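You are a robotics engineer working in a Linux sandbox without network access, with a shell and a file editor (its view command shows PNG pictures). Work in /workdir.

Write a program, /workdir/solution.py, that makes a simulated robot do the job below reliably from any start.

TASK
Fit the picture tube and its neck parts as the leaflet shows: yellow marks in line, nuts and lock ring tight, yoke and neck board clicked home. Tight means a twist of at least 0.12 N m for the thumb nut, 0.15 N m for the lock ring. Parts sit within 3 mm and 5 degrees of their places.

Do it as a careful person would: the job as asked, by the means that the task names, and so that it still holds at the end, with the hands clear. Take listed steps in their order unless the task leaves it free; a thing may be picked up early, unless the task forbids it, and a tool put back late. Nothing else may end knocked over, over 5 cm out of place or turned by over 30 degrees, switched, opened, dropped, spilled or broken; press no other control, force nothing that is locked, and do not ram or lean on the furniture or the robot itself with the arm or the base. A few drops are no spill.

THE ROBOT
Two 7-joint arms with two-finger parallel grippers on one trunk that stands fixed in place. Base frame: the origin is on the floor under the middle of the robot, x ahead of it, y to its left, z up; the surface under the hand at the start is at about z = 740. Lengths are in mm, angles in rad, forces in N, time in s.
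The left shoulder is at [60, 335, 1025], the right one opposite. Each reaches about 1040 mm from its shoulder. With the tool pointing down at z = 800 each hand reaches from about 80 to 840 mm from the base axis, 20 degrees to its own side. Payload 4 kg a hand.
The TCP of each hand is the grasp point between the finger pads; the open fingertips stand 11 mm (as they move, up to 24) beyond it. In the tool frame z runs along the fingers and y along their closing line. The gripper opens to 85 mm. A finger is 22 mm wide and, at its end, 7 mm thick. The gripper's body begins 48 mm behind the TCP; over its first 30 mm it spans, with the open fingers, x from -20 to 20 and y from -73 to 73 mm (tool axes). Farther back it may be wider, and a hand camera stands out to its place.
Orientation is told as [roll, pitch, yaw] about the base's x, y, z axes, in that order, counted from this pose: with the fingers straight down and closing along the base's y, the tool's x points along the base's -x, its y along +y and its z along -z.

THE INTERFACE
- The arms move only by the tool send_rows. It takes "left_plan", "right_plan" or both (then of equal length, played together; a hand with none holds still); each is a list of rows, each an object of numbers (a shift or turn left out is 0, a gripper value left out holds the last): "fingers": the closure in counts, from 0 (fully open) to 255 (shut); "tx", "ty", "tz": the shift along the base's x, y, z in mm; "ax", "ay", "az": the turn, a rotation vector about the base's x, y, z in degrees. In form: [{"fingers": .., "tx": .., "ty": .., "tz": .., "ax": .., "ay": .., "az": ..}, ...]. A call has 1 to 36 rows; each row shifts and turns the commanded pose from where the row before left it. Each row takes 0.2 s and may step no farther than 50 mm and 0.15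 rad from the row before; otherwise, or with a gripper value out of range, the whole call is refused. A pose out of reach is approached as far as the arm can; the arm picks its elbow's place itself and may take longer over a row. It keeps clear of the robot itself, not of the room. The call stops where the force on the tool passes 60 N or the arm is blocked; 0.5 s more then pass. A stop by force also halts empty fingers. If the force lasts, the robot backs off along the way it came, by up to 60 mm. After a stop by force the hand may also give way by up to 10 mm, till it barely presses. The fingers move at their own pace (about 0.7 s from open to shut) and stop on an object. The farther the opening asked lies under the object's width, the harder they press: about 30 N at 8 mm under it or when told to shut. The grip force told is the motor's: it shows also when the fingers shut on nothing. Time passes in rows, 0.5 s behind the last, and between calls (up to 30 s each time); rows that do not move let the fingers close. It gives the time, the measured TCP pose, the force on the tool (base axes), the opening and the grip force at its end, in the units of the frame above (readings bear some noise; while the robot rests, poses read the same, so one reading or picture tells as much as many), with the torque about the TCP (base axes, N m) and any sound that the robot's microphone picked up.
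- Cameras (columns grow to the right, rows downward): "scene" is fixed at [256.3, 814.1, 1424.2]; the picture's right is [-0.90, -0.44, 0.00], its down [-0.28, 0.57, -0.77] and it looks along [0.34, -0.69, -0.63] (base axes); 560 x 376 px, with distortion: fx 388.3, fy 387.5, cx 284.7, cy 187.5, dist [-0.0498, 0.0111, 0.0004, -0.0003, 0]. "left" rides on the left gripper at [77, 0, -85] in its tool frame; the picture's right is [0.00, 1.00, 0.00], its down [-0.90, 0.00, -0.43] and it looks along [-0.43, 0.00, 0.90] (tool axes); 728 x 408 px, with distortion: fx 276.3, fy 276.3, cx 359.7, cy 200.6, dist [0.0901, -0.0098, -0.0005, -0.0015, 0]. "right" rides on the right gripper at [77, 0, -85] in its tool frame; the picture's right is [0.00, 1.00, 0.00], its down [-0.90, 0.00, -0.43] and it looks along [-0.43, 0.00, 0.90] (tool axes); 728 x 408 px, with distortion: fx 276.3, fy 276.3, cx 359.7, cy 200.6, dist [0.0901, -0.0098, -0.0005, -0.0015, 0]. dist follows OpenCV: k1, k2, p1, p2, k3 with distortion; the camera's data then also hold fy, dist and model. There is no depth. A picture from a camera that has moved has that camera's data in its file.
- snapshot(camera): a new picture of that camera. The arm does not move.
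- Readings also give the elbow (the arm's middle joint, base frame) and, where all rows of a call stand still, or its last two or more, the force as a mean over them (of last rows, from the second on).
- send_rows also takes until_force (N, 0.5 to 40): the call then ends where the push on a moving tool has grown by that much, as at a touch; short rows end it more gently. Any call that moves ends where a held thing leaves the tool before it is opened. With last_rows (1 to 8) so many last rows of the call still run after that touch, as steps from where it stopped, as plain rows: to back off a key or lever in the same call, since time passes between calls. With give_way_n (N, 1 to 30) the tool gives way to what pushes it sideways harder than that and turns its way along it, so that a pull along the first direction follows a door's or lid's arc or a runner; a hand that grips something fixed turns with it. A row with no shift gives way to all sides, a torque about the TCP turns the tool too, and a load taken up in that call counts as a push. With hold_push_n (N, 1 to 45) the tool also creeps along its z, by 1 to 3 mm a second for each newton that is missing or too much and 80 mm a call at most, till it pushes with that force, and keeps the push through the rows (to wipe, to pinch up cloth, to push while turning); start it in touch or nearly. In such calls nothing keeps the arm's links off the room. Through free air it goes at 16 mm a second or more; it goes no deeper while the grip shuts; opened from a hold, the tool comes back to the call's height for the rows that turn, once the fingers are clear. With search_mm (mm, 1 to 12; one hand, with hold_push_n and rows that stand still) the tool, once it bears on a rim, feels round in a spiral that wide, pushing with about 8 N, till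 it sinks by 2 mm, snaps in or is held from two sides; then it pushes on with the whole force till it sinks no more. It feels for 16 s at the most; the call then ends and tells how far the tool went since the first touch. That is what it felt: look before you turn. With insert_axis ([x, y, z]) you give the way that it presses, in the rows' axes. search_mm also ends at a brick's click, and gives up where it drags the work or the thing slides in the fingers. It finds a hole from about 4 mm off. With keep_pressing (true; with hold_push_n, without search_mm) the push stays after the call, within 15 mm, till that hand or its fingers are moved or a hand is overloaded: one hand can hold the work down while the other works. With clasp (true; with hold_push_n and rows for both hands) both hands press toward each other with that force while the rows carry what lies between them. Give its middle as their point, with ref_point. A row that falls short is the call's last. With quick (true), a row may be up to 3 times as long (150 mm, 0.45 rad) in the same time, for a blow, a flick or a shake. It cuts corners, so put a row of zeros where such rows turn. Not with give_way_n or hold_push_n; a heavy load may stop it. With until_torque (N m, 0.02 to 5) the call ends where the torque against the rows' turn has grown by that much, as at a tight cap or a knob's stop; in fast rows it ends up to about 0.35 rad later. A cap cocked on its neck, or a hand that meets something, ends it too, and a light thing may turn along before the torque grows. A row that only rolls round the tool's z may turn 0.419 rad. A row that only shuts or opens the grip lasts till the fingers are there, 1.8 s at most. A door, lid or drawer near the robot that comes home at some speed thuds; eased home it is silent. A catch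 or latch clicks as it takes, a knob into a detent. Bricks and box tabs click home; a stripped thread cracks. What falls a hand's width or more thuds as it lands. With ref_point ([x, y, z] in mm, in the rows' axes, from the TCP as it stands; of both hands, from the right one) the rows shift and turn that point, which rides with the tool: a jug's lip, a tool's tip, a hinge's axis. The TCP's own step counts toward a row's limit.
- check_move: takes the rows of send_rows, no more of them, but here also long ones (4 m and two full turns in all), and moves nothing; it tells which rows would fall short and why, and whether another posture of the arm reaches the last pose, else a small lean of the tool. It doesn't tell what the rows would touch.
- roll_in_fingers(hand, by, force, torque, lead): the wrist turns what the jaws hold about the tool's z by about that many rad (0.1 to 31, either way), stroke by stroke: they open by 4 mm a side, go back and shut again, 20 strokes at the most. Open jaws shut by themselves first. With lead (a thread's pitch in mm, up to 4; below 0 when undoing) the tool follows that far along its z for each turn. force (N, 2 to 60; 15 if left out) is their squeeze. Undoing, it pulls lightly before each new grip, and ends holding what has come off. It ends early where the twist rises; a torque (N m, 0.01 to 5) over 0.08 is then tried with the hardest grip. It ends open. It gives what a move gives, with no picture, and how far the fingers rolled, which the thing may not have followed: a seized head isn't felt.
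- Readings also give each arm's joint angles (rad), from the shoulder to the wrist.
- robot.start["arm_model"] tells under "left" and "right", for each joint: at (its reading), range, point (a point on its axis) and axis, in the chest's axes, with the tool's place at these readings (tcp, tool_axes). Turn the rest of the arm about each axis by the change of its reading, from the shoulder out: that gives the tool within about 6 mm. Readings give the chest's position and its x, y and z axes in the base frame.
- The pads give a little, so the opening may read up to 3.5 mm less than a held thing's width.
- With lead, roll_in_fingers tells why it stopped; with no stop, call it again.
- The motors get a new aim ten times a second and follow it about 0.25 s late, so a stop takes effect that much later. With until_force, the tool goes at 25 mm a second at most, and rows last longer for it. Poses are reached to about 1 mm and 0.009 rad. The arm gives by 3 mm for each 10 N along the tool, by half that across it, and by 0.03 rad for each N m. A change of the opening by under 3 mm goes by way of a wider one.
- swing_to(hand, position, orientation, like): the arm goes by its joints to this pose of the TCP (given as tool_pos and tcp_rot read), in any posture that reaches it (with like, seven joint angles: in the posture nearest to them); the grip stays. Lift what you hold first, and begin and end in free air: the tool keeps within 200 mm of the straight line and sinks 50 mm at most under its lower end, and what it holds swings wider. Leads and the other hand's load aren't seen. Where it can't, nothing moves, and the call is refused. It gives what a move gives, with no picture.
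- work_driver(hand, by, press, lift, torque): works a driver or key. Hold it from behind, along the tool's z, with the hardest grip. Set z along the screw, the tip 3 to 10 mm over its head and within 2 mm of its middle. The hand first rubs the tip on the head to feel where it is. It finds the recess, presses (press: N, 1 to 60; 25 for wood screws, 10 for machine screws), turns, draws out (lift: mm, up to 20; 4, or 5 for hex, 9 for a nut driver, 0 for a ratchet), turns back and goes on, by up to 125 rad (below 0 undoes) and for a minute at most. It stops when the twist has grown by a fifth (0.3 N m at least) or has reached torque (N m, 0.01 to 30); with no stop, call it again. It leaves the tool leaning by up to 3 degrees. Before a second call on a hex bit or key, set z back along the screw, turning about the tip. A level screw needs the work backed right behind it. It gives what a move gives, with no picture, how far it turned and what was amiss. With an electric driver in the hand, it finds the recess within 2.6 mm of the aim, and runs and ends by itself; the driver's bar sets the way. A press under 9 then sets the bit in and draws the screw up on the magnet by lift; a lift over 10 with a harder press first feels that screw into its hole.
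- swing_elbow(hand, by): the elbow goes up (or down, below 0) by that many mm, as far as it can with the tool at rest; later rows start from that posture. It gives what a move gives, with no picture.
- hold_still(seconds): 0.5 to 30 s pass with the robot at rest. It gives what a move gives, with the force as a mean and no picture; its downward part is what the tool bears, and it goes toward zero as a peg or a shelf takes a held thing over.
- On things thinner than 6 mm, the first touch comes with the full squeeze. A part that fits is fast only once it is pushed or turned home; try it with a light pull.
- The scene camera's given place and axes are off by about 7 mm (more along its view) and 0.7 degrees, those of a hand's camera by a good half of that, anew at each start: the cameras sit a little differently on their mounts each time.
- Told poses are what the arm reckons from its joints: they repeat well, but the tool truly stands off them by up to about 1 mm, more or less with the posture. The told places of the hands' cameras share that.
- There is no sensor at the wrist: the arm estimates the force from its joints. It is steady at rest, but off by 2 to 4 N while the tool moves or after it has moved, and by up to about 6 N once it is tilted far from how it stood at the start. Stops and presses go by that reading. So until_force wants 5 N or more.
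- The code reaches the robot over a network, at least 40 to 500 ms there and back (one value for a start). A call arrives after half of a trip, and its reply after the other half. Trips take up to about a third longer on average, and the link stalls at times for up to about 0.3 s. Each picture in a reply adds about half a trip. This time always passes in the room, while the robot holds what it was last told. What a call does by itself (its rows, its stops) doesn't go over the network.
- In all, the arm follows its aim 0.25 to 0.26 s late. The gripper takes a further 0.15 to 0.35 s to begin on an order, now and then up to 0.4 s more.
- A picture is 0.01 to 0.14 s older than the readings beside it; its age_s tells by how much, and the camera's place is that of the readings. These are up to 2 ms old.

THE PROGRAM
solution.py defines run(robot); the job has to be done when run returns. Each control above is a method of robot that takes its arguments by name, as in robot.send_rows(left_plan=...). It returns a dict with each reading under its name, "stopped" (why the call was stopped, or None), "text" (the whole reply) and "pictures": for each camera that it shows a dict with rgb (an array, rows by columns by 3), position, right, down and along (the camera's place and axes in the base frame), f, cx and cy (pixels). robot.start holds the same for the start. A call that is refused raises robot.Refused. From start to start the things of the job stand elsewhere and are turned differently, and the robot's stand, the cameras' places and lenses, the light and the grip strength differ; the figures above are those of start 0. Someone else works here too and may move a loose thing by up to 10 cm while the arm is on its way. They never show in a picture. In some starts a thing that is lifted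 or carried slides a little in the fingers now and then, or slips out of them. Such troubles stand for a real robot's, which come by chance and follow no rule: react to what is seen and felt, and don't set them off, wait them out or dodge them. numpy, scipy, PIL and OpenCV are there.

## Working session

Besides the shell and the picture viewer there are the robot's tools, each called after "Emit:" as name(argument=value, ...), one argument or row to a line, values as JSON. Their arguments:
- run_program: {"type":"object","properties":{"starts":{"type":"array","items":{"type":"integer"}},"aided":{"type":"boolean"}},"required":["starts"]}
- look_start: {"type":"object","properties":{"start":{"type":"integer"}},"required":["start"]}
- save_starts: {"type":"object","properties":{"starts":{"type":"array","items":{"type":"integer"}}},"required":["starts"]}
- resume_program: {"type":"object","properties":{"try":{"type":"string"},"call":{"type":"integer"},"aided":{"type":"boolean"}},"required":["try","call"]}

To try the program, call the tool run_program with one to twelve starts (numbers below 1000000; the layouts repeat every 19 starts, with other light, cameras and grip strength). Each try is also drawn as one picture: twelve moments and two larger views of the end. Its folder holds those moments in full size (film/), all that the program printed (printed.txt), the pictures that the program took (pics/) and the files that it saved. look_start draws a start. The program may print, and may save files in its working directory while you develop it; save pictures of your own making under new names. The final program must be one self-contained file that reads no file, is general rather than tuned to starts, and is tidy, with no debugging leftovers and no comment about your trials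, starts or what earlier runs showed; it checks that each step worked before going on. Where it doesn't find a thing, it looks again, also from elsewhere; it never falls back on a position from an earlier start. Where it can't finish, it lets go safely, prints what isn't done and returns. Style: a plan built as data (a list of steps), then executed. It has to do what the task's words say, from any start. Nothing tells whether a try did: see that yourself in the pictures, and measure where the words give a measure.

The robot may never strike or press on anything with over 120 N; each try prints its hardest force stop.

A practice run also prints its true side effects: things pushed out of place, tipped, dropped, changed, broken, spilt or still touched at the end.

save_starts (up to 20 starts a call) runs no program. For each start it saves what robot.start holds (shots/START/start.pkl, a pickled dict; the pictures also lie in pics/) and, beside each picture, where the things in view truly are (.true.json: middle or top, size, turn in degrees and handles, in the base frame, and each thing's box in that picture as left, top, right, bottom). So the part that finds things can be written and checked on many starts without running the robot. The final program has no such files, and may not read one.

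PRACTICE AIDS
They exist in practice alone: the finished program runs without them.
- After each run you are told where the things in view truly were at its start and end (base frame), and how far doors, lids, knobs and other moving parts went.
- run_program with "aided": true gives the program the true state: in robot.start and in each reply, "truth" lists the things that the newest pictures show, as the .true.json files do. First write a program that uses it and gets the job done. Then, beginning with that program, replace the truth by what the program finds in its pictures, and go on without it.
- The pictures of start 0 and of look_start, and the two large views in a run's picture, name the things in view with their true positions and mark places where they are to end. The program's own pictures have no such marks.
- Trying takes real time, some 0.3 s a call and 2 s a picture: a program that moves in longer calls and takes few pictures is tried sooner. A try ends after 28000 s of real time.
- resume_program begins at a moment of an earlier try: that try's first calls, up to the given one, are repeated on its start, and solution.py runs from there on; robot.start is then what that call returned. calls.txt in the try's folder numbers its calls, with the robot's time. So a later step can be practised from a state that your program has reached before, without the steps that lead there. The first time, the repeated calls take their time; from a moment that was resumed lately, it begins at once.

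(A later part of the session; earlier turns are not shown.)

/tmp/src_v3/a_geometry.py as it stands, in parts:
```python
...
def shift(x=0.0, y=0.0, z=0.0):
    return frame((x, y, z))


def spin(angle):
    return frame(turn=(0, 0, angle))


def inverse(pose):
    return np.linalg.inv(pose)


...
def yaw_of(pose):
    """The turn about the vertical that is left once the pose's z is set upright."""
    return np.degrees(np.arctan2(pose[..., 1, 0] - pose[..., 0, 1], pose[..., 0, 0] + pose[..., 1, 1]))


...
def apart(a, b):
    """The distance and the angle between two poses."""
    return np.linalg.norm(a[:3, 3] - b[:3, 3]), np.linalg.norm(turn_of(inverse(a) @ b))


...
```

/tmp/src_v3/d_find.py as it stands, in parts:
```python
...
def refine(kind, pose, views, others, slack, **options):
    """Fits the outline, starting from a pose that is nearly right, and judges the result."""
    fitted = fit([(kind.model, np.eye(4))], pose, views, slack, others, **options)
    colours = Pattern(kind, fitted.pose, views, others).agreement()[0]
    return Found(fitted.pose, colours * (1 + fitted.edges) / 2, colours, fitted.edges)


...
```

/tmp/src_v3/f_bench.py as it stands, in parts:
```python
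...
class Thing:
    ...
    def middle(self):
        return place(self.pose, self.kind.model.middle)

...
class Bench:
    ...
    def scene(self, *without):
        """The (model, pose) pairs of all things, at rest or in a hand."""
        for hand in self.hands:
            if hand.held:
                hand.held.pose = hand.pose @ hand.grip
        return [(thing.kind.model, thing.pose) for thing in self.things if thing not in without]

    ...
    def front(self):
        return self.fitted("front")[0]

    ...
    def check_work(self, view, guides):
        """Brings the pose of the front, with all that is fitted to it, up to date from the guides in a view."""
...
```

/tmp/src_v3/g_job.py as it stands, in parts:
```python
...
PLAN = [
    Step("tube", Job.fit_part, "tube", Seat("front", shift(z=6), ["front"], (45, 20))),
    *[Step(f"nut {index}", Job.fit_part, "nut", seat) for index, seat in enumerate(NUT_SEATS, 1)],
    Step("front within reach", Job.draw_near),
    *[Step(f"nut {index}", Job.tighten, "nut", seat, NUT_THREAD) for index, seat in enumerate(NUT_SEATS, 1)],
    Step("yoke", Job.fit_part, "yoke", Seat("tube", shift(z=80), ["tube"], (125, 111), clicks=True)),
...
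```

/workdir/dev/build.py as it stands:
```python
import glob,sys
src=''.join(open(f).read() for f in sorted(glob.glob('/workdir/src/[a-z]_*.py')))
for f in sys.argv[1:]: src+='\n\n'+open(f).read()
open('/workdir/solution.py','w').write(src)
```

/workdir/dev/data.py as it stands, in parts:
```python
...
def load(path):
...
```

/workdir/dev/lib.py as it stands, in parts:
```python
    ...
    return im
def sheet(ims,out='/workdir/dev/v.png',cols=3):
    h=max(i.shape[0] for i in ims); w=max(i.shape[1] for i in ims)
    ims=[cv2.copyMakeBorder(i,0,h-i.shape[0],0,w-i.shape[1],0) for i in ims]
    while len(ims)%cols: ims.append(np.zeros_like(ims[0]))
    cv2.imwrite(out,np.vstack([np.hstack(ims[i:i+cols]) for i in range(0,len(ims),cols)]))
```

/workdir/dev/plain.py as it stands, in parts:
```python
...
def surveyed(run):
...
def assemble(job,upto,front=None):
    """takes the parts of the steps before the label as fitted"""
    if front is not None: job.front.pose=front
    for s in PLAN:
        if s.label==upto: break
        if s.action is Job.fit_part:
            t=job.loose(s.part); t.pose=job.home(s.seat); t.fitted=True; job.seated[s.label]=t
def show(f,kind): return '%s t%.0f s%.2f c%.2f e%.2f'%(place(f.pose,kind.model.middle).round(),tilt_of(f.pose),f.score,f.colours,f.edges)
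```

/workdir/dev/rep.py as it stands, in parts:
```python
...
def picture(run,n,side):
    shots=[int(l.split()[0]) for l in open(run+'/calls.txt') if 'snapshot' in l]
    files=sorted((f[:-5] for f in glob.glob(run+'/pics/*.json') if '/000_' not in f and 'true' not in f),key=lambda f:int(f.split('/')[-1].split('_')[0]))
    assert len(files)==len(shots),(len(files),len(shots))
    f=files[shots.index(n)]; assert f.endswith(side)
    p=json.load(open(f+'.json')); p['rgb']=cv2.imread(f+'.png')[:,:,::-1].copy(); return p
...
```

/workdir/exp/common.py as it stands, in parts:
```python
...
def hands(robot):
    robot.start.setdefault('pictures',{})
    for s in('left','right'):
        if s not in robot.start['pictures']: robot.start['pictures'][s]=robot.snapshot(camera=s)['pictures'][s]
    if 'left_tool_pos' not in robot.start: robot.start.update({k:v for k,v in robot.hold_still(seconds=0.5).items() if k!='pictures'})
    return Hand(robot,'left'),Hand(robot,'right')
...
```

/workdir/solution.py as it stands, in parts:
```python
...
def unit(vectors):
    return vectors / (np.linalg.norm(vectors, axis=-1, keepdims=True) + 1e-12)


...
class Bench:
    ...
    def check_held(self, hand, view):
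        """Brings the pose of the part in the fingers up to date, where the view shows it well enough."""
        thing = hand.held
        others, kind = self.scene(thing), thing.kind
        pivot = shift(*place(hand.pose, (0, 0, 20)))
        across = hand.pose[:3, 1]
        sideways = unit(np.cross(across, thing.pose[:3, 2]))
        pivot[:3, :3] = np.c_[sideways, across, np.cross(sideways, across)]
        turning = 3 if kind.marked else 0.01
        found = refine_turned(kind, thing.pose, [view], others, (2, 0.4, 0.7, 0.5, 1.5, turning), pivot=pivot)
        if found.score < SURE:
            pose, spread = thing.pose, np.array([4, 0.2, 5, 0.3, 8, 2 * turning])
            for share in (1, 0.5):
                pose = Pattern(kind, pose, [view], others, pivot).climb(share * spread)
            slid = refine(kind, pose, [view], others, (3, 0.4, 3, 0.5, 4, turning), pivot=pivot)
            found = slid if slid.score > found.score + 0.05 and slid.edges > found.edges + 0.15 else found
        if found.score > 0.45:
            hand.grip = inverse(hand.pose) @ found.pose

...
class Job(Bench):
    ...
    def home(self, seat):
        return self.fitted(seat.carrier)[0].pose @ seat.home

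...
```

```bash
cd /workdir && grep -n "def refine_turned" -A16 solution.py; sed -n 1626,1652p solution.py; cat dev/plain.py | head -70; awk '{print}' runs/034_start110/calls.txt | cut -c1-110 | grep -n snapshot | sed -n 25,70p | tr '\n' ';' | cut -c1-3000; ls runs/034_start110/pics | sed -n 1,6p; grep -n "def check_seated" src/*.py
```

```text
782:def refine_turned(kind, pose, views, others, slack, **options):
783-    """Like refine(), for a part that may have turned a little about its own axis."""
784-    fits = {turn: refine(kind, pose @ spin(turn), views, others, slack, **options)
785-            for turn in ((0, -11, 11) if kind.marked else (0,))}
786-    return fits[max(fits, key=lambda turn: fits[turn].score - abs(turn) / 300)]
787-
788-
789-def at_rest(kind, found, views, others):
790-    """A part's pose, set level where it nearly is; a round part's y axis is set level in any case."""
791-    axis, middle = found.pose[:3, 2], place(found.pose, kind.model.middle)
792-    tilt = tilt_of(found.pose)
793-    level = min((0, 90, 180), key=lambda angle: abs(angle - tilt))
794-    if kind.marked:
795-        stance = spin(yaw_of(found.pose)) if tilt < 5.5 else frame(turn=turn_of(found.pose))
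796-    elif abs(tilt - level) < 6:
797-        stance = spin(bearing(axis) if level == 90 else 0) @ frame(turn=(0, level, 0))
798-    else:
    def straighten(self, hand, thing, seat, turned):
        """Grips a part on its seat as it was held before, and turns it back."""
        tool = thing.pose @ spin(turned) @ inverse(hand.grip)
        self.travel(hand, shift(z=12) @ tool, gap=thing.grip.opening)
        hand.settle(shift(z=12) @ tool)
        if not hand.move(shift(z=1 + tilt_of(tool @ DOWN) / 10) @ tool, step=4, until_force=7):
            hand.fingers(thing.grip.squeeze)
            hand.move(thing.pose @ spin(-turned) @ inverse(thing.pose) @ hand.pose, turn=3)
            hand.fingers(thing.grip.opening)
        hand.move(hand.within_reach(shift(z=seat.stops[0]) @ hand.pose, 0), step=25)

    @staticmethod
    def insert(hand, level, seat):
        """Lowers the tool to a level, feeling for the hole if the part bears on a rim; tells if it got there."""
        def press(force):
            hand.move(shift(z=level - 3 - force / 3 - hand.pose[2, 3]) @ hand.pose, step=4, until_force=force)
            return hand.pose[2, 3] - level

        hand.clicked, enough = False, 5 if seat.swivels else 2.5
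        short = press(6)
        if short > enough and not hand.clicked:
            hand.send([{}] * 3, hold_push_n=8, search_mm=3, insert_axis=[0, 0, -1])
            short = press(6)
        for force in (12, 20):
            if seat.clicks and not hand.clicked and short < 6:
                short = press(force)
        return short < enough and hand.clicked >= seat.clicks
# offline survey for runs without the hook
exec(open('/workdir/dev/rep.py').read())
def shots_of(run): return [int(l.split()[0]) for l in open(run+'/calls.txt') if 'snapshot' in l]
def surveyed(run):
    start=pickle.load(open(sorted(glob.glob('/workdir/shots/*/start.pkl'))[0],'rb'))
    R=_R(); R.start=start; job=Job(R); order=iter(shots_of(run))
    for H in job.hands:
        def move(*g,gap=None,H=H,**k):
            H.pose=g[-1]
            if gap: H.gap=gap+0.2*(gap<85)
        H.move=move; H.swing=move; H.settle=lambda *a,**k:None
        def look(H=H):
            n=next(order); v=View(H.eye,picture(run,n,H.side),H.gap); v.n=n; return v
        H.look=look
    def take(h): job.active=h; return h
    job.take=take; job.travel=lambda h,g,gap=None:h.move(g,gap=gap)
    job.survey([s.part for s in PLAN if s.action is Job.fit_part])
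    def view(n,side,gap):
        v=View(job.hands[side=='left'].eye,picture(run,n,side),gap); v.n=n; return v
    job.view=view
    return job
def assemble(job,upto,front=None):
    """takes the parts of the steps before the label as fitted"""
    if front is not None: job.front.pose=front
    for s in PLAN:
        if s.label==upto: break
        if s.action is Job.fit_part:
            t=job.loose(s.part); t.pose=job.home(s.seat); t.fitted=True; job.seated[s.label]=t
def show(f,kind): return '%s t%.0f s%.2f c%.2f e%.2f'%(place(f.pose,kind.model.middle).round(),tilt_of(f.pose),f.score,f.colours,f.edges)
79:79 182.6 s snapshot;83:83 187.3 s snapshot;90:90 195.8 s snapshot;92:92 201.0 s snapshot;94:94 205.0 s snapshot;102:102 218.4 s snapshot;105:105 222.3 s snapshot;112:112 230.9 s snapshot;114:114 234.2 s snapshot;116:116 238.3 s snapshot;118:118 243.0 s snapshot;123:123 252.4 s snapshot;126:126 256.6 s snapshot;133:133 264.6 s snapshot;135:135 273.3 s snapshot;137:137 277.2 s snapshot;139:139 281.2 s snapshot;141:141 286.4 s snapshot;150:150 303.7 s snapshot;152:152 307.5 s snapshot;154:154 311.1 s snapshot;156:156 316.6 s snapshot;191:191 446.0 s snapshot;193:193 451.6 s snapshot;232:232 561.4 s snapshot;234:234 566.7 s snapshot;268:268 688.6 s snapshot;270:270 693.3 s snapshot;321:321 828.6 s snapshot;325:325 840.8 s snapshot;327:327 846.5 s snapshot;334:334 859.0 s snapshot;337:337 862.8 s snapshot;344:344 878.0 s snapshot;346:346 882.0 s snapshot;348:348 885.0 s snapshot;350:350 893.5 s snapshot;352:352 899.7 s snapshot;354:354 923.0 s snapshot;357:357 961.9 s snapshot;359:359 998.6 s snapshot;361:361 1027.1 s snapshot;363:363 1053.5 s snapshot;365:365 1072.4 s snapshot;367:367 1090.8 s snapshot;369:369 1097.4 s snapshot;
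000_left.json
000_left.png
000_right.json
000_right.png
000_scene.json
000_scene.png
src/g_job.py:168:    def check_seated(self, hand, thing, seat):
```

```bash
cd /workdir && sed -n 326,356p runs/034_start110/calls.txt | cut -c1-120 | tr '\n' ';'; echo; ls runs/034_start110/pics | grep -E '^3(3|4|5).*png' | tr '\n' ' '
cat > /tmp/q.py <<'E'
exec(open('/workdir/dev/plain.py').read())
import os
run='/workdir/runs/034_start110'
start=pickle.load(open(sorted(glob.glob('/workdir/shots/*/start.pkl'))[0],'rb'))
ims=[]
for n in (334,337,344,346,348,350,352,354):
    f=sorted(glob.glob(run+'/pics/%03d_*.png'%n))
    im=cv2.imread(f[0]); cv2.putText(im,os.path.basename(f[0]),(5,20),0,0.7,(0,0,255),2); ims.append(cv2.resize(im,(546,306)))
cv2.imwrite('/workdir/dev/v.png',np.vstack([np.hstack(ims[i:i+2]) for i in range(0,8,2)]))
E
timeout 40 python3 /tmp/q.py; sed -n 1575,1600p solution.py
```

```text
326 846.3 s send_rows;327 846.5 s snapshot;328 848.3 s send_rows;329 850.9 s send_rows;330 851.9 s send_rows;331 853.4 s send_rows;332 855.0 s send_rows;333 858.8 s send_rows;334 859.0 s snapshot;335 861.1 s send_rows;336 862.5 s send_rows;337 862.8 s snapshot;338 865.3 s send_rows;339 866.3 s send_rows;340 867.2 s send_rows;341 874.3 s send_rows;342 875.9 s send_rows;343 877.7 s send_rows;344 878.0 s snapshot;345 881.8 s send_rows;346 882.0 s snapshot;347 884.7 s send_rows;348 885.0 s snapshot;349 893.3 s send_rows;350 893.5 s snapshot;351 899.5 s send_rows;352 899.7 s snapshot;353 922.7 s send_rows;354 923.0 s snapshot;355 955.8 s send_rows;356 961.6 s send_rows;
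            self.scene()
            move = self.plan_rest(thing)
        if move:
            self.travel(hand, shift(z=25) @ move.goal @ inverse(hand.grip))
        hand.move(shift(z=-4 - foot_height(model, hand.pose @ hand.grip)) @ hand.pose, step=3, until_force=6)
        self.release(hand, np.ptp(model.corners[:, 2]) - thing.grip.heights[0] + 15)
        thing.pose = shift(z=max(0, -foot_height(model, thing.pose))) @ thing.pose

    def put(self, hand, seat, goal):
        """Brings the held part over its seat, looks, and lowers it till it rests there or clicks."""
        thing = hand.held
        within = inverse(self.front.pose) @ goal

        def tool(height):
            return self.front.pose @ shift(z=height) @ within @ inverse(hand.grip)

        self.travel(hand, tool(seat.stops[0]))
        for height in seat.stops:
            if height != seat.stops[0]:
                hand.settle(tool(seat.stops[0]), 1.5)
                if hand.move(tool(height), step=5, until_force=7):
                    hand.move(tool(seat.stops[0]), step=15)
                    raise Setback(f"the {thing.kind.name} met something on its way down")
            view = hand.look()
            self.check_held(hand, view)
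            self.check_work(view, seat.guides)
Traceback (most recent call last):
  File "/tmp/q.py", line 8, in <module>
    im=cv2.imread(f[0]); cv2.putText(im,os.path.basename(f[0]),(5,20),0,0.7,(0,0,255),2); ims.append(cv2.resize(im,(546,306)))
                  ~^^^
IndexError: list index out of range
```

View /workdir/dev/v.png

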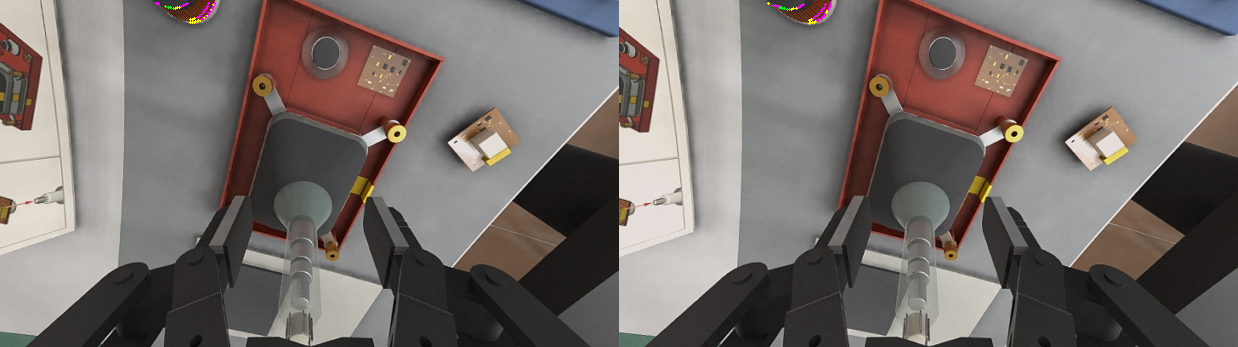

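```bash
cd /workdir && grep -n "def picture" -A10 dev/rep.py; ls runs/034_start110/pics | wc -l; ls runs/034_start110/pics | grep png | tr '\n' ' ' | cut -c1-900; echo
cat > /tmp/q.py <<'E'
exec(open('/workdir/dev/plain.py').read())
run='/workdir/runs/034_start110'
ims=[]
for n in (325,327,334,337,344,346,348,350):
    im=np.zeros((306,546,3),np.uint8)
    for side in ('left','right'):
        try:
            p=picture(run,n,side); im=cv2.resize(np.ascontiguousarray(p['rgb'][...,::-1]),(546,306)); cv2.putText(im,'%d %s'%(n,side),(5,20),0,0.7,(0,0,255),2); break
        except Exception as e: print(n,side,repr(e)[:80])
    ims.append(im)
cv2.imwrite('/workdir/dev/v.png',np.vstack([np.hstack(ims[i:i+2]) for i in range(0,8,2)]))
E
timeout 40 python3 /tmp/q.py
```

```text
3:def picture(run,n,side):
4-    shots=[int(l.split()[0]) for l in open(run+'/calls.txt') if 'snapshot' in l]
5-    files=sorted((f[:-5] for f in glob.glob(run+'/pics/*.json') if '/000_' not in f and 'true' not in f),key=lambda f:int(f.split('/')[-1].split('_')[0]))
6-    assert len(files)==len(shots),(len(files),len(shots))
7-    f=files[shots.index(n)]; assert f.endswith(side)
8-    p=json.load(open(f+'.json')); p['rgb']=cv2.imread(f+'.png')[:,:,::-1].copy(); return p
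9-def states(run): return pickle.load(open(run+'/states.pkl','rb'))
10-def restore(run,st):
11-    job=Job.__new__(Job); job.hands=[]; job.missed=np.array([550.,0,740]); job.reserved=np.zeros((0,3)); job.phantoms=[]; job.stands=st.get('stands',[]) and [(STAND,p) for p in st['stands']]
12-    for side,h in zip(('right','left'),st['hands']):
13-        H=Hand.__new__(Hand); H.side=side; H.eye=Eye(); H.eye.mount=h['mount'].copy(); H.eye.grey=h['grey']; H.pose=h['pose']; H.gap=h['gap']; H.joints=h['joints']; H.grip=h['grip']; H.shoulder=h['shoulder']; H.sense=h['sense']; H.outward=np.sign(H.shoulder[1]); H.held=None; H.unreached=[]; job.hands.append(H)
878
000_left.png 000_right.png 000_scene.png 007_right.png 010_right.png 012_right.png 016_left.png 018_left.png 021_left.png 024_left.png 026_left.png 029_left.png 033_right.png 036_right.png 038_right.png 042_left.png 045_left.png 051_left.png 054_left.png 062_left.png 064_left.png 067_left.png 074_left.png 079_left.png 087_left.png 089_left.png 092_left.png 097_left.png 1001_right.png 1004_right.png 1006_right.png 1008_right.png 1010_right.png 1012_right.png 1014_right.png 1017_left.png 1019_left.png 1021_left.png 1023_left.png 1025_left.png 1027_left.png 1029_left.png 102_left.png 1032_right.png 1034_right.png 1036_right.png 1038_right.png 1041_right.png 1044_left.png 1046_left.png 1048_left.png 1050_left.png 1052_left.png 1054_left.png 1056_left.png 1059_right.png 1061_right.png 1063_right.png 1065_right.png 1067_right.png 1069_right.png 1071_right.png 1073_right.png 1075_right.png 1077

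325 left AssertionError()
327 left AssertionError()
334 left AssertionError()
337 left AssertionError()
344 left AssertionError()
346 left AssertionError()
348 left AssertionError()
350 left AssertionError()
```

View /workdir/dev/v.png

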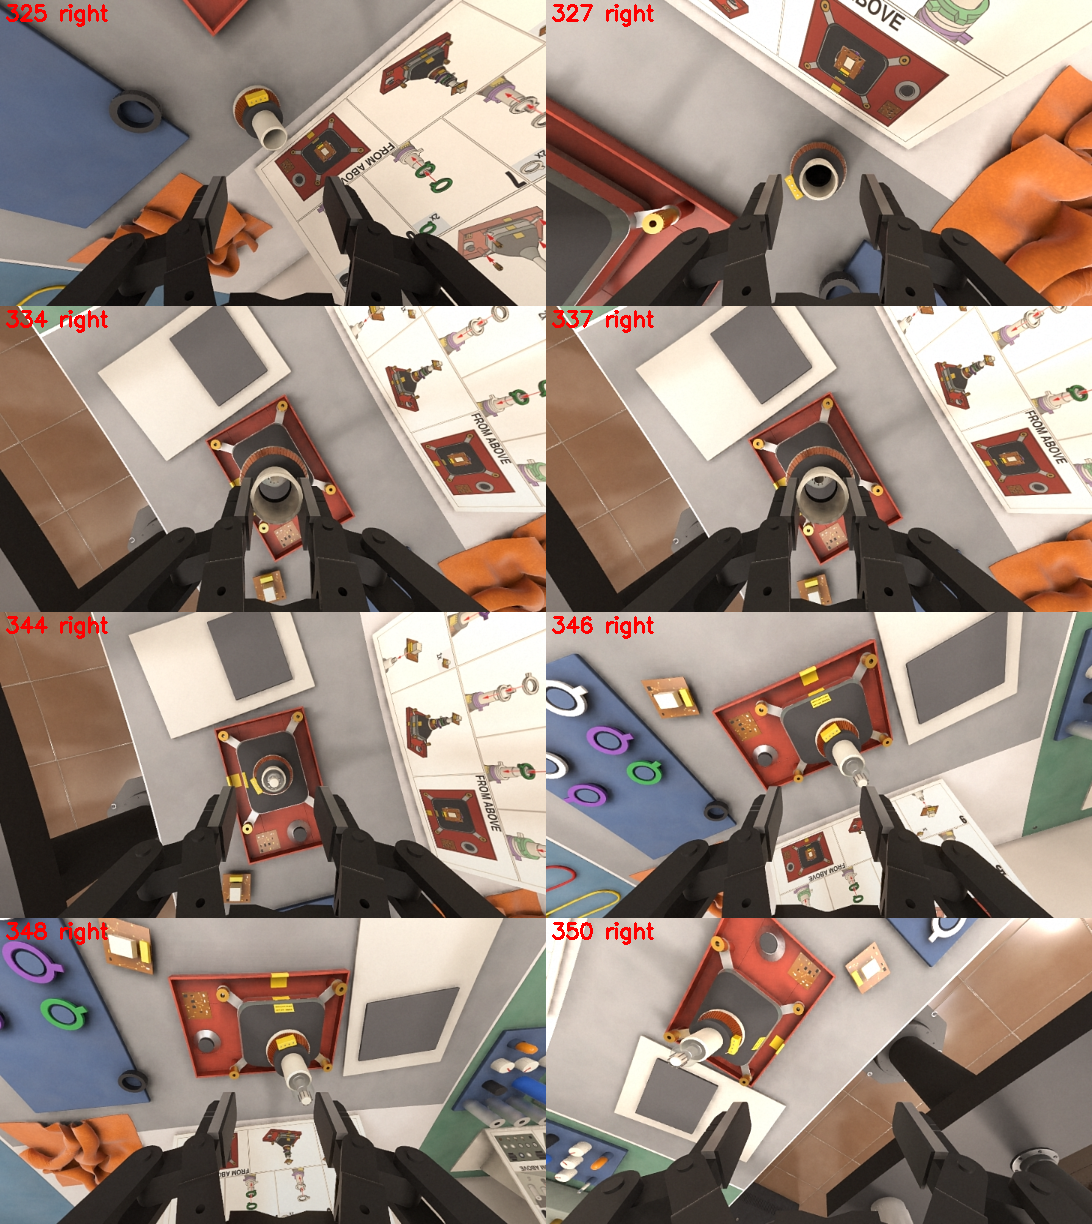

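```bash
cd /workdir && cat > /tmp/q.py <<'E'
exec(open('/workdir/dev/plain.py').read())
run='/workdir/runs/034_start110'
for n in (334,337,344,346,348):
    p=picture(run,n,'right'); print(n,np.round(p['position']),round(np.degrees(np.arctan2(p['right'][1],p['right'][0])),1),np.round(p['right'],2),flush=True)
job=surveyed(run)
print('front',job.front.pose[:3,3].round(),yaw_of(job.front.pose),job.front.middle.round(),flush=True)
pose=spin(-90-(-90)+yaw_of(job.front.pose)); 
pose=shift(*(np.array([634,99,0])-np.r_[job.front.middle[:2],0]))@job.front.pose
assemble(job,'purple ring 1',pose)
thing=job.seated['yoke']; seat=[s for s in PLAN if s.label=='yoke'][0].seat
for n in (344,346,348):
    for gap in (thing.grip.opening,):
        view=job.view(n,'right',gap); job.check_work(view,seat.guides)
        for t in (0,-11,11,22):
            f=refine(thing.kind,thing.pose@spin(t),[view],job.scene(thing),(1,1,1,1,1,3),pivot=thing.pose)
            turned=yaw_of(inverse(thing.pose)@f.pose)
            print(n,t,show(f,thing.kind),'turned %.1f'%turned,np.round(apart(thing.pose@spin(turned),f.pose),1),'home',thing.middle.round(),seat.swivels,flush=True)
E
timeout 100 python3 /tmp/q.py
```

```text
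334 [ 647.  147. 1128.] -30.1 [ 0.87 -0.5  -0.  ]
337 [ 648.  145. 1115.] -30.2 [ 0.86 -0.5  -0.  ]
344 [ 640.  148. 1129.] -14.6 [ 0.97 -0.25 -0.  ]
346 [ 506.  106. 1077.] 68.9 [0.36 0.92 0.15]
348 [ 501.   80. 1071.] 88.7 [0.02 0.99 0.11]
front [650.  84. 741.] -89.76551339068527 [649.  59. 760.]
344 0 [634. 123. 863.] t0 s0.78 c0.89 e0.74 turned 1.4 [0.3 0.2] home [634. 124. 863.] False
344 -11 [634. 123. 863.] t0 s0.68 c0.82 e0.65 turned -11.1 [0.4 0.2] home [634. 124. 863.] False
344 11 [634. 123. 863.] t0 s0.88 c0.90 e0.95 turned 14.6 [0.3 0.1] home [634. 124. 863.] False
344 22 [634. 123. 863.] t0 s0.87 c0.89 e0.96 turned 16.0 [0.3 0.2] home [634. 124. 863.] False
346 0 [635. 124. 863.] t0 s0.79 c0.87 e0.82 turned 2.9 [0.6 0.4] home [634. 123. 863.] False
346 -11 [635. 124. 863.] t0 s0.73 c0.81 e0.80 turned -10.5 [0.7 0.5] home [634. 123. 863.] False
346 11 [634. 124. 863.] t0 s0.90 c0.93 e0.93 turned 15.3 [0.4 0.2] home [634. 123. 863.] False
346 22 [634. 124. 863.] t0 s0.90 c0.93 e0.94 turned 15.8 [0.5 0.3] home [634. 123. 863.] False
348 0 [635. 124. 863.] t0 s0.78 c0.86 e0.82 turned 3.3 [0.5 0.2] home [635. 124. 863.] False
348 -11 [635. 124. 863.] t0 s0.74 c0.80 e0.83 turned -11.5 [0.6 0.3] home [635. 124. 863.] False
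348 11 [635. 124. 863.] t0 s0.92 c0.95 e0.93 turned 15.3 [0.4 0.1] home [635. 124. 863.] False
348 22 [635. 124. 863.] t0 s0.91 c0.94 e0.94 turned 15.5 [0.4 0.1] home [635. 124. 863.] False
```

```bash
cd /workdir && cat > /tmp/q.py <<'E'
exec(open('/workdir/dev/plain.py').read())
run='/workdir/runs/034_start110'
job=surveyed(run)
pose=shift(*(np.array([634,99,0])-np.r_[job.front.middle[:2],0]))@job.front.pose
assemble(job,'purple ring 1',pose)
thing=job.seated['yoke']; seat=[s for s in PLAN if s.label=='yoke'][0].seat
thing.fitted=False; home=job.home(seat); print(seat.stops,thing.grip,flush=True)
for n,h in zip((334,337),seat.stops):
    view=job.view(n,'right',thing.grip.width); thing.pose=shift(z=h)@home
    thing.pose=refine(thing.kind,thing.pose,[view],job.scene(thing),(3,3,2,1,1,0.01),pivot=thing.pose).pose
    for t in (0,-11,11,-15):
        f=refine(thing.kind,thing.pose@spin(t),[view],job.scene(thing),(2,0.4,0.7,0.5,1.5,3),pivot=thing.pose)
        print(n,t,show(f,thing.kind),'%.3f turned %.1f'%(f.score,yaw_of(inverse(thing.pose)@f.pose)),flush=True)
E
timeout 100 python3 /tmp/q.py; grep -n "marked" solution.py | cut -c1-170; grep -n '"yoke"' solution.py | cut -c1-200; grep -n "def check_held" src/*.py
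```

```text
(125, 111) Grip(heights=(46, 54), width=27.5, opening=50, squeeze=0, turns=range(0, 360, 15), leans=(0, 8, 16, 24, 45, 57), showing=90, awkward=(), out=0, offsets=((0, 0, 0),), roll=0)
334 0 [634. 125. 986.] t0 s0.75 c0.85 e0.77 0.755 turned 0.7
334 -11 [634. 125. 986.] t0 s0.74 c0.84 e0.78 0.744 turned -14.4
334 11 [634. 125. 986.] t0 s0.73 c0.85 e0.72 0.732 turned 10.8
334 -15 [634. 125. 986.] t0 s0.75 c0.84 e0.78 0.749 turned -14.6
337 0 [635. 123. 973.] t0 s0.78 c0.86 e0.81 0.776 turned 0.7
337 -11 [635. 123. 973.] t0 s0.73 c0.86 e0.72 0.734 turned -13.4
337 11 [635. 123. 973.] t0 s0.75 c0.86 e0.74 0.751 turned 10.9
337 -15 [635. 123. 973.] t0 s0.79 c0.87 e0.81 0.786 turned -16.0
606:Kind = namedtuple("Kind", "name model colour bands stances lean marked rivals")
763:        unlike = [apart(pose, rival)[1] if kind.marked else abs(tilt_of(pose) - tilt_of(rival)) for rival in rivals]
785:            for turn in ((0, -11, 11) if kind.marked else (0,))}
794:    if kind.marked:
801:    slack = (3, 3, 2, 0.01, 0.01, 4 if kind.marked or level == 90 else 0.01)
1375:        turning = 3 if kind.marked else 0.01
1499:            move = self.plan(thing, [goal] if thing.kind.marked else [goal @ turn for turn in yaws(15)], seat.stops[0])
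1612:        slack = (1, 1, 1, 1, 1, 3 if thing.kind.marked else 0.01)
625:    Kind("yoke", YOKE, "copper",
648:    fallen("yoke", ("copper", 25, 0, 28, 0.25), (35, 100), 30, 90),
1062:    "yoke": Grip((46, 54), 27.5, 50, 0, ANY_TURN, (0, 8, 16, 24, 45, 57), 90),
1069:    "yoke": [Grip((56,), 27.5, 42, 0, ANY_TURN, (75, 90, 105), offsets=((0, 0, 6),))],
1329:        if thing.kind.name in ("tube", "yoke"):
1872:LOCK_SEAT = Seat("tube", shift(z=140.1), ["tube", "yoke"], (NECK_TOP - 131, SLEEVE_TOP - 137), rest=3)
1878:    seat = Seat("tube", shift(z=height) @ spin(20 + 60 * index), ["tube", "yoke"],
1888:    Step("yoke", Job.fit_part, "yoke", Seat("tube", shift(z=80), ["tube"], (125, 111), clicks=True)),
1892:    Step("neck board", Job.fit_part, "neck board", Seat("tube", shift(z=176), ["tube", "yoke"], (30, 15), clicks=True)),
src/f_bench.py:326:    def check_held(self, hand, view):
```

```bash
cd /workdir && python3 - <<'E'
import glob
def sub(old,new):
    hits=[f for f in glob.glob('src/[a-z]_*.py') if old in open(f).read()]
    assert len(hits)==1,(old,hits)
    s=open(hits[0]).read(); assert s.count(old)==1
    open(hits[0],'w').write(s.replace(old,new))
sub('''def refine_turned(kind, pose, views, others, slack, **options):
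    """Like refine(), for a part that may have turned a little about its own axis."""''',
'''def refine_turned(kind, pose, views, others, slack, gain=0.037, **options):
    """Like refine(), for a part that may have turned a little about its own axis, if that gains on the score."""''')
sub("fits[turn].score - abs(turn) / 300)]","fits[turn].score - gain * (turn != 0))]")
sub('''        found = refine_turned(kind, thing.pose, [view], others, (2, 0.4, 0.7, 0.5, 1.5, turning), pivot=pivot)
''','''        gain = 0.09 if kind.name == "yoke" else 0.037  # only its mark tells a yoke's turn, and a finger may hide that
        found = refine_turned(kind, thing.pose, [view], others, (2, 0.4, 0.7, 0.5, 1.5, turning), gain, pivot=pivot)
''')
E
python3 dev/build.py; python3 -c "exec(open('solution.py').read()); print('loads')"; diff /tmp/clean_v3.py solution.py; awk 'length>120' solution.py | wc -l; grep -n "refine_turned(" solution.py
cat > /tmp/q.py <<'E'
exec(open('/workdir/dev/plain.py').read())
import inspect; print(refine_turned.__defaults__)
run='/workdir/runs/034_start110'
job=surveyed(run)
pose=shift(*(np.array([634,99,0])-np.r_[job.front.middle[:2],0]))@job.front.pose
assemble(job,'purple ring 1',pose)
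thing=job.seated['yoke']; seat=[s for s in PLAN if s.label=='yoke'][0].seat
home=job.home(seat); H=job.hands[0]
for n in (344,346,348):
    view=job.view(n,'right',50)
    f=refine_turned(thing.kind,thing.pose,[view],job.scene(thing),(1,1,1,1,1,3),pivot=thing.pose); print(n,'seated turn %.1f'%yaw_of(inverse(home)@f.pose),flush=True)
thing.fitted=False
for n,h in zip((334,337),seat.stops):
    view=job.view(n,'right',27.5); p=picture(run,n,'right')
    y=np.array(p['right'],float); z=np.array([0,0,-1.]); y=unit(y-z*(y@z)); x=np.cross(y,z)
    T=np.eye(4); T[:3,:3]=np.c_[x,y,z]; T[:3,3]=np.array(p['position'])-T[:3,:3]@[77,0,-85]
    H.pose=T; H.held=thing; thing.pose=shift(z=h)@home; H.grip=inverse(T)@thing.pose
    job.check_held(H,view); print(n,'held turn %.1f'%yaw_of(inverse(home)@H.pose@H.grip),(H.pose@H.grip)[:3,3].round(1),flush=True)
E
timeout 100 python3 /tmp/q.py
```

```text
loads
782,783c782,783
< def refine_turned(kind, pose, views, others, slack, **options):
<     """Like refine(), for a part that may have turned a little about its own axis."""
---
> def refine_turned(kind, pose, views, others, slack, gain=0.037, **options):
>     """Like refine(), for a part that may have turned a little about its own axis, if that gains on the score."""
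786c786
<     return fits[max(fits, key=lambda turn: fits[turn].score - abs(turn) / 300)]
---
>     return fits[max(fits, key=lambda turn: fits[turn].score - gain * (turn != 0))]
1376c1376,1377
<         found = refine_turned(kind, thing.pose, [view], others, (2, 0.4, 0.7, 0.5, 1.5, turning), pivot=pivot)
---
>         gain = 0.09 if kind.name == "yoke" else 0.037  # only its mark tells a yoke's turn, and a finger may hide that
>         found = refine_turned(kind, thing.pose, [view], others, (2, 0.4, 0.7, 0.5, 1.5, turning), gain, pivot=pivot)
0
782:def refine_turned(kind, pose, views, others, slack, gain=0.037, **options):
1377:        found = refine_turned(kind, thing.pose, [view], others, (2, 0.4, 0.7, 0.5, 1.5, turning), gain, pivot=pivot)
1619:            found = refine_turned(thing.kind, thing.pose, [view], self.scene(thing), slack, pivot=thing.pose)
(0.037,)
344 seated turn 14.7
346 seated turn 15.5
348 seated turn 15.4
334 held turn 0.9 [633.6 124.8 949.8]
337 held turn -1.2 [634.9 123.2 936.8]
```

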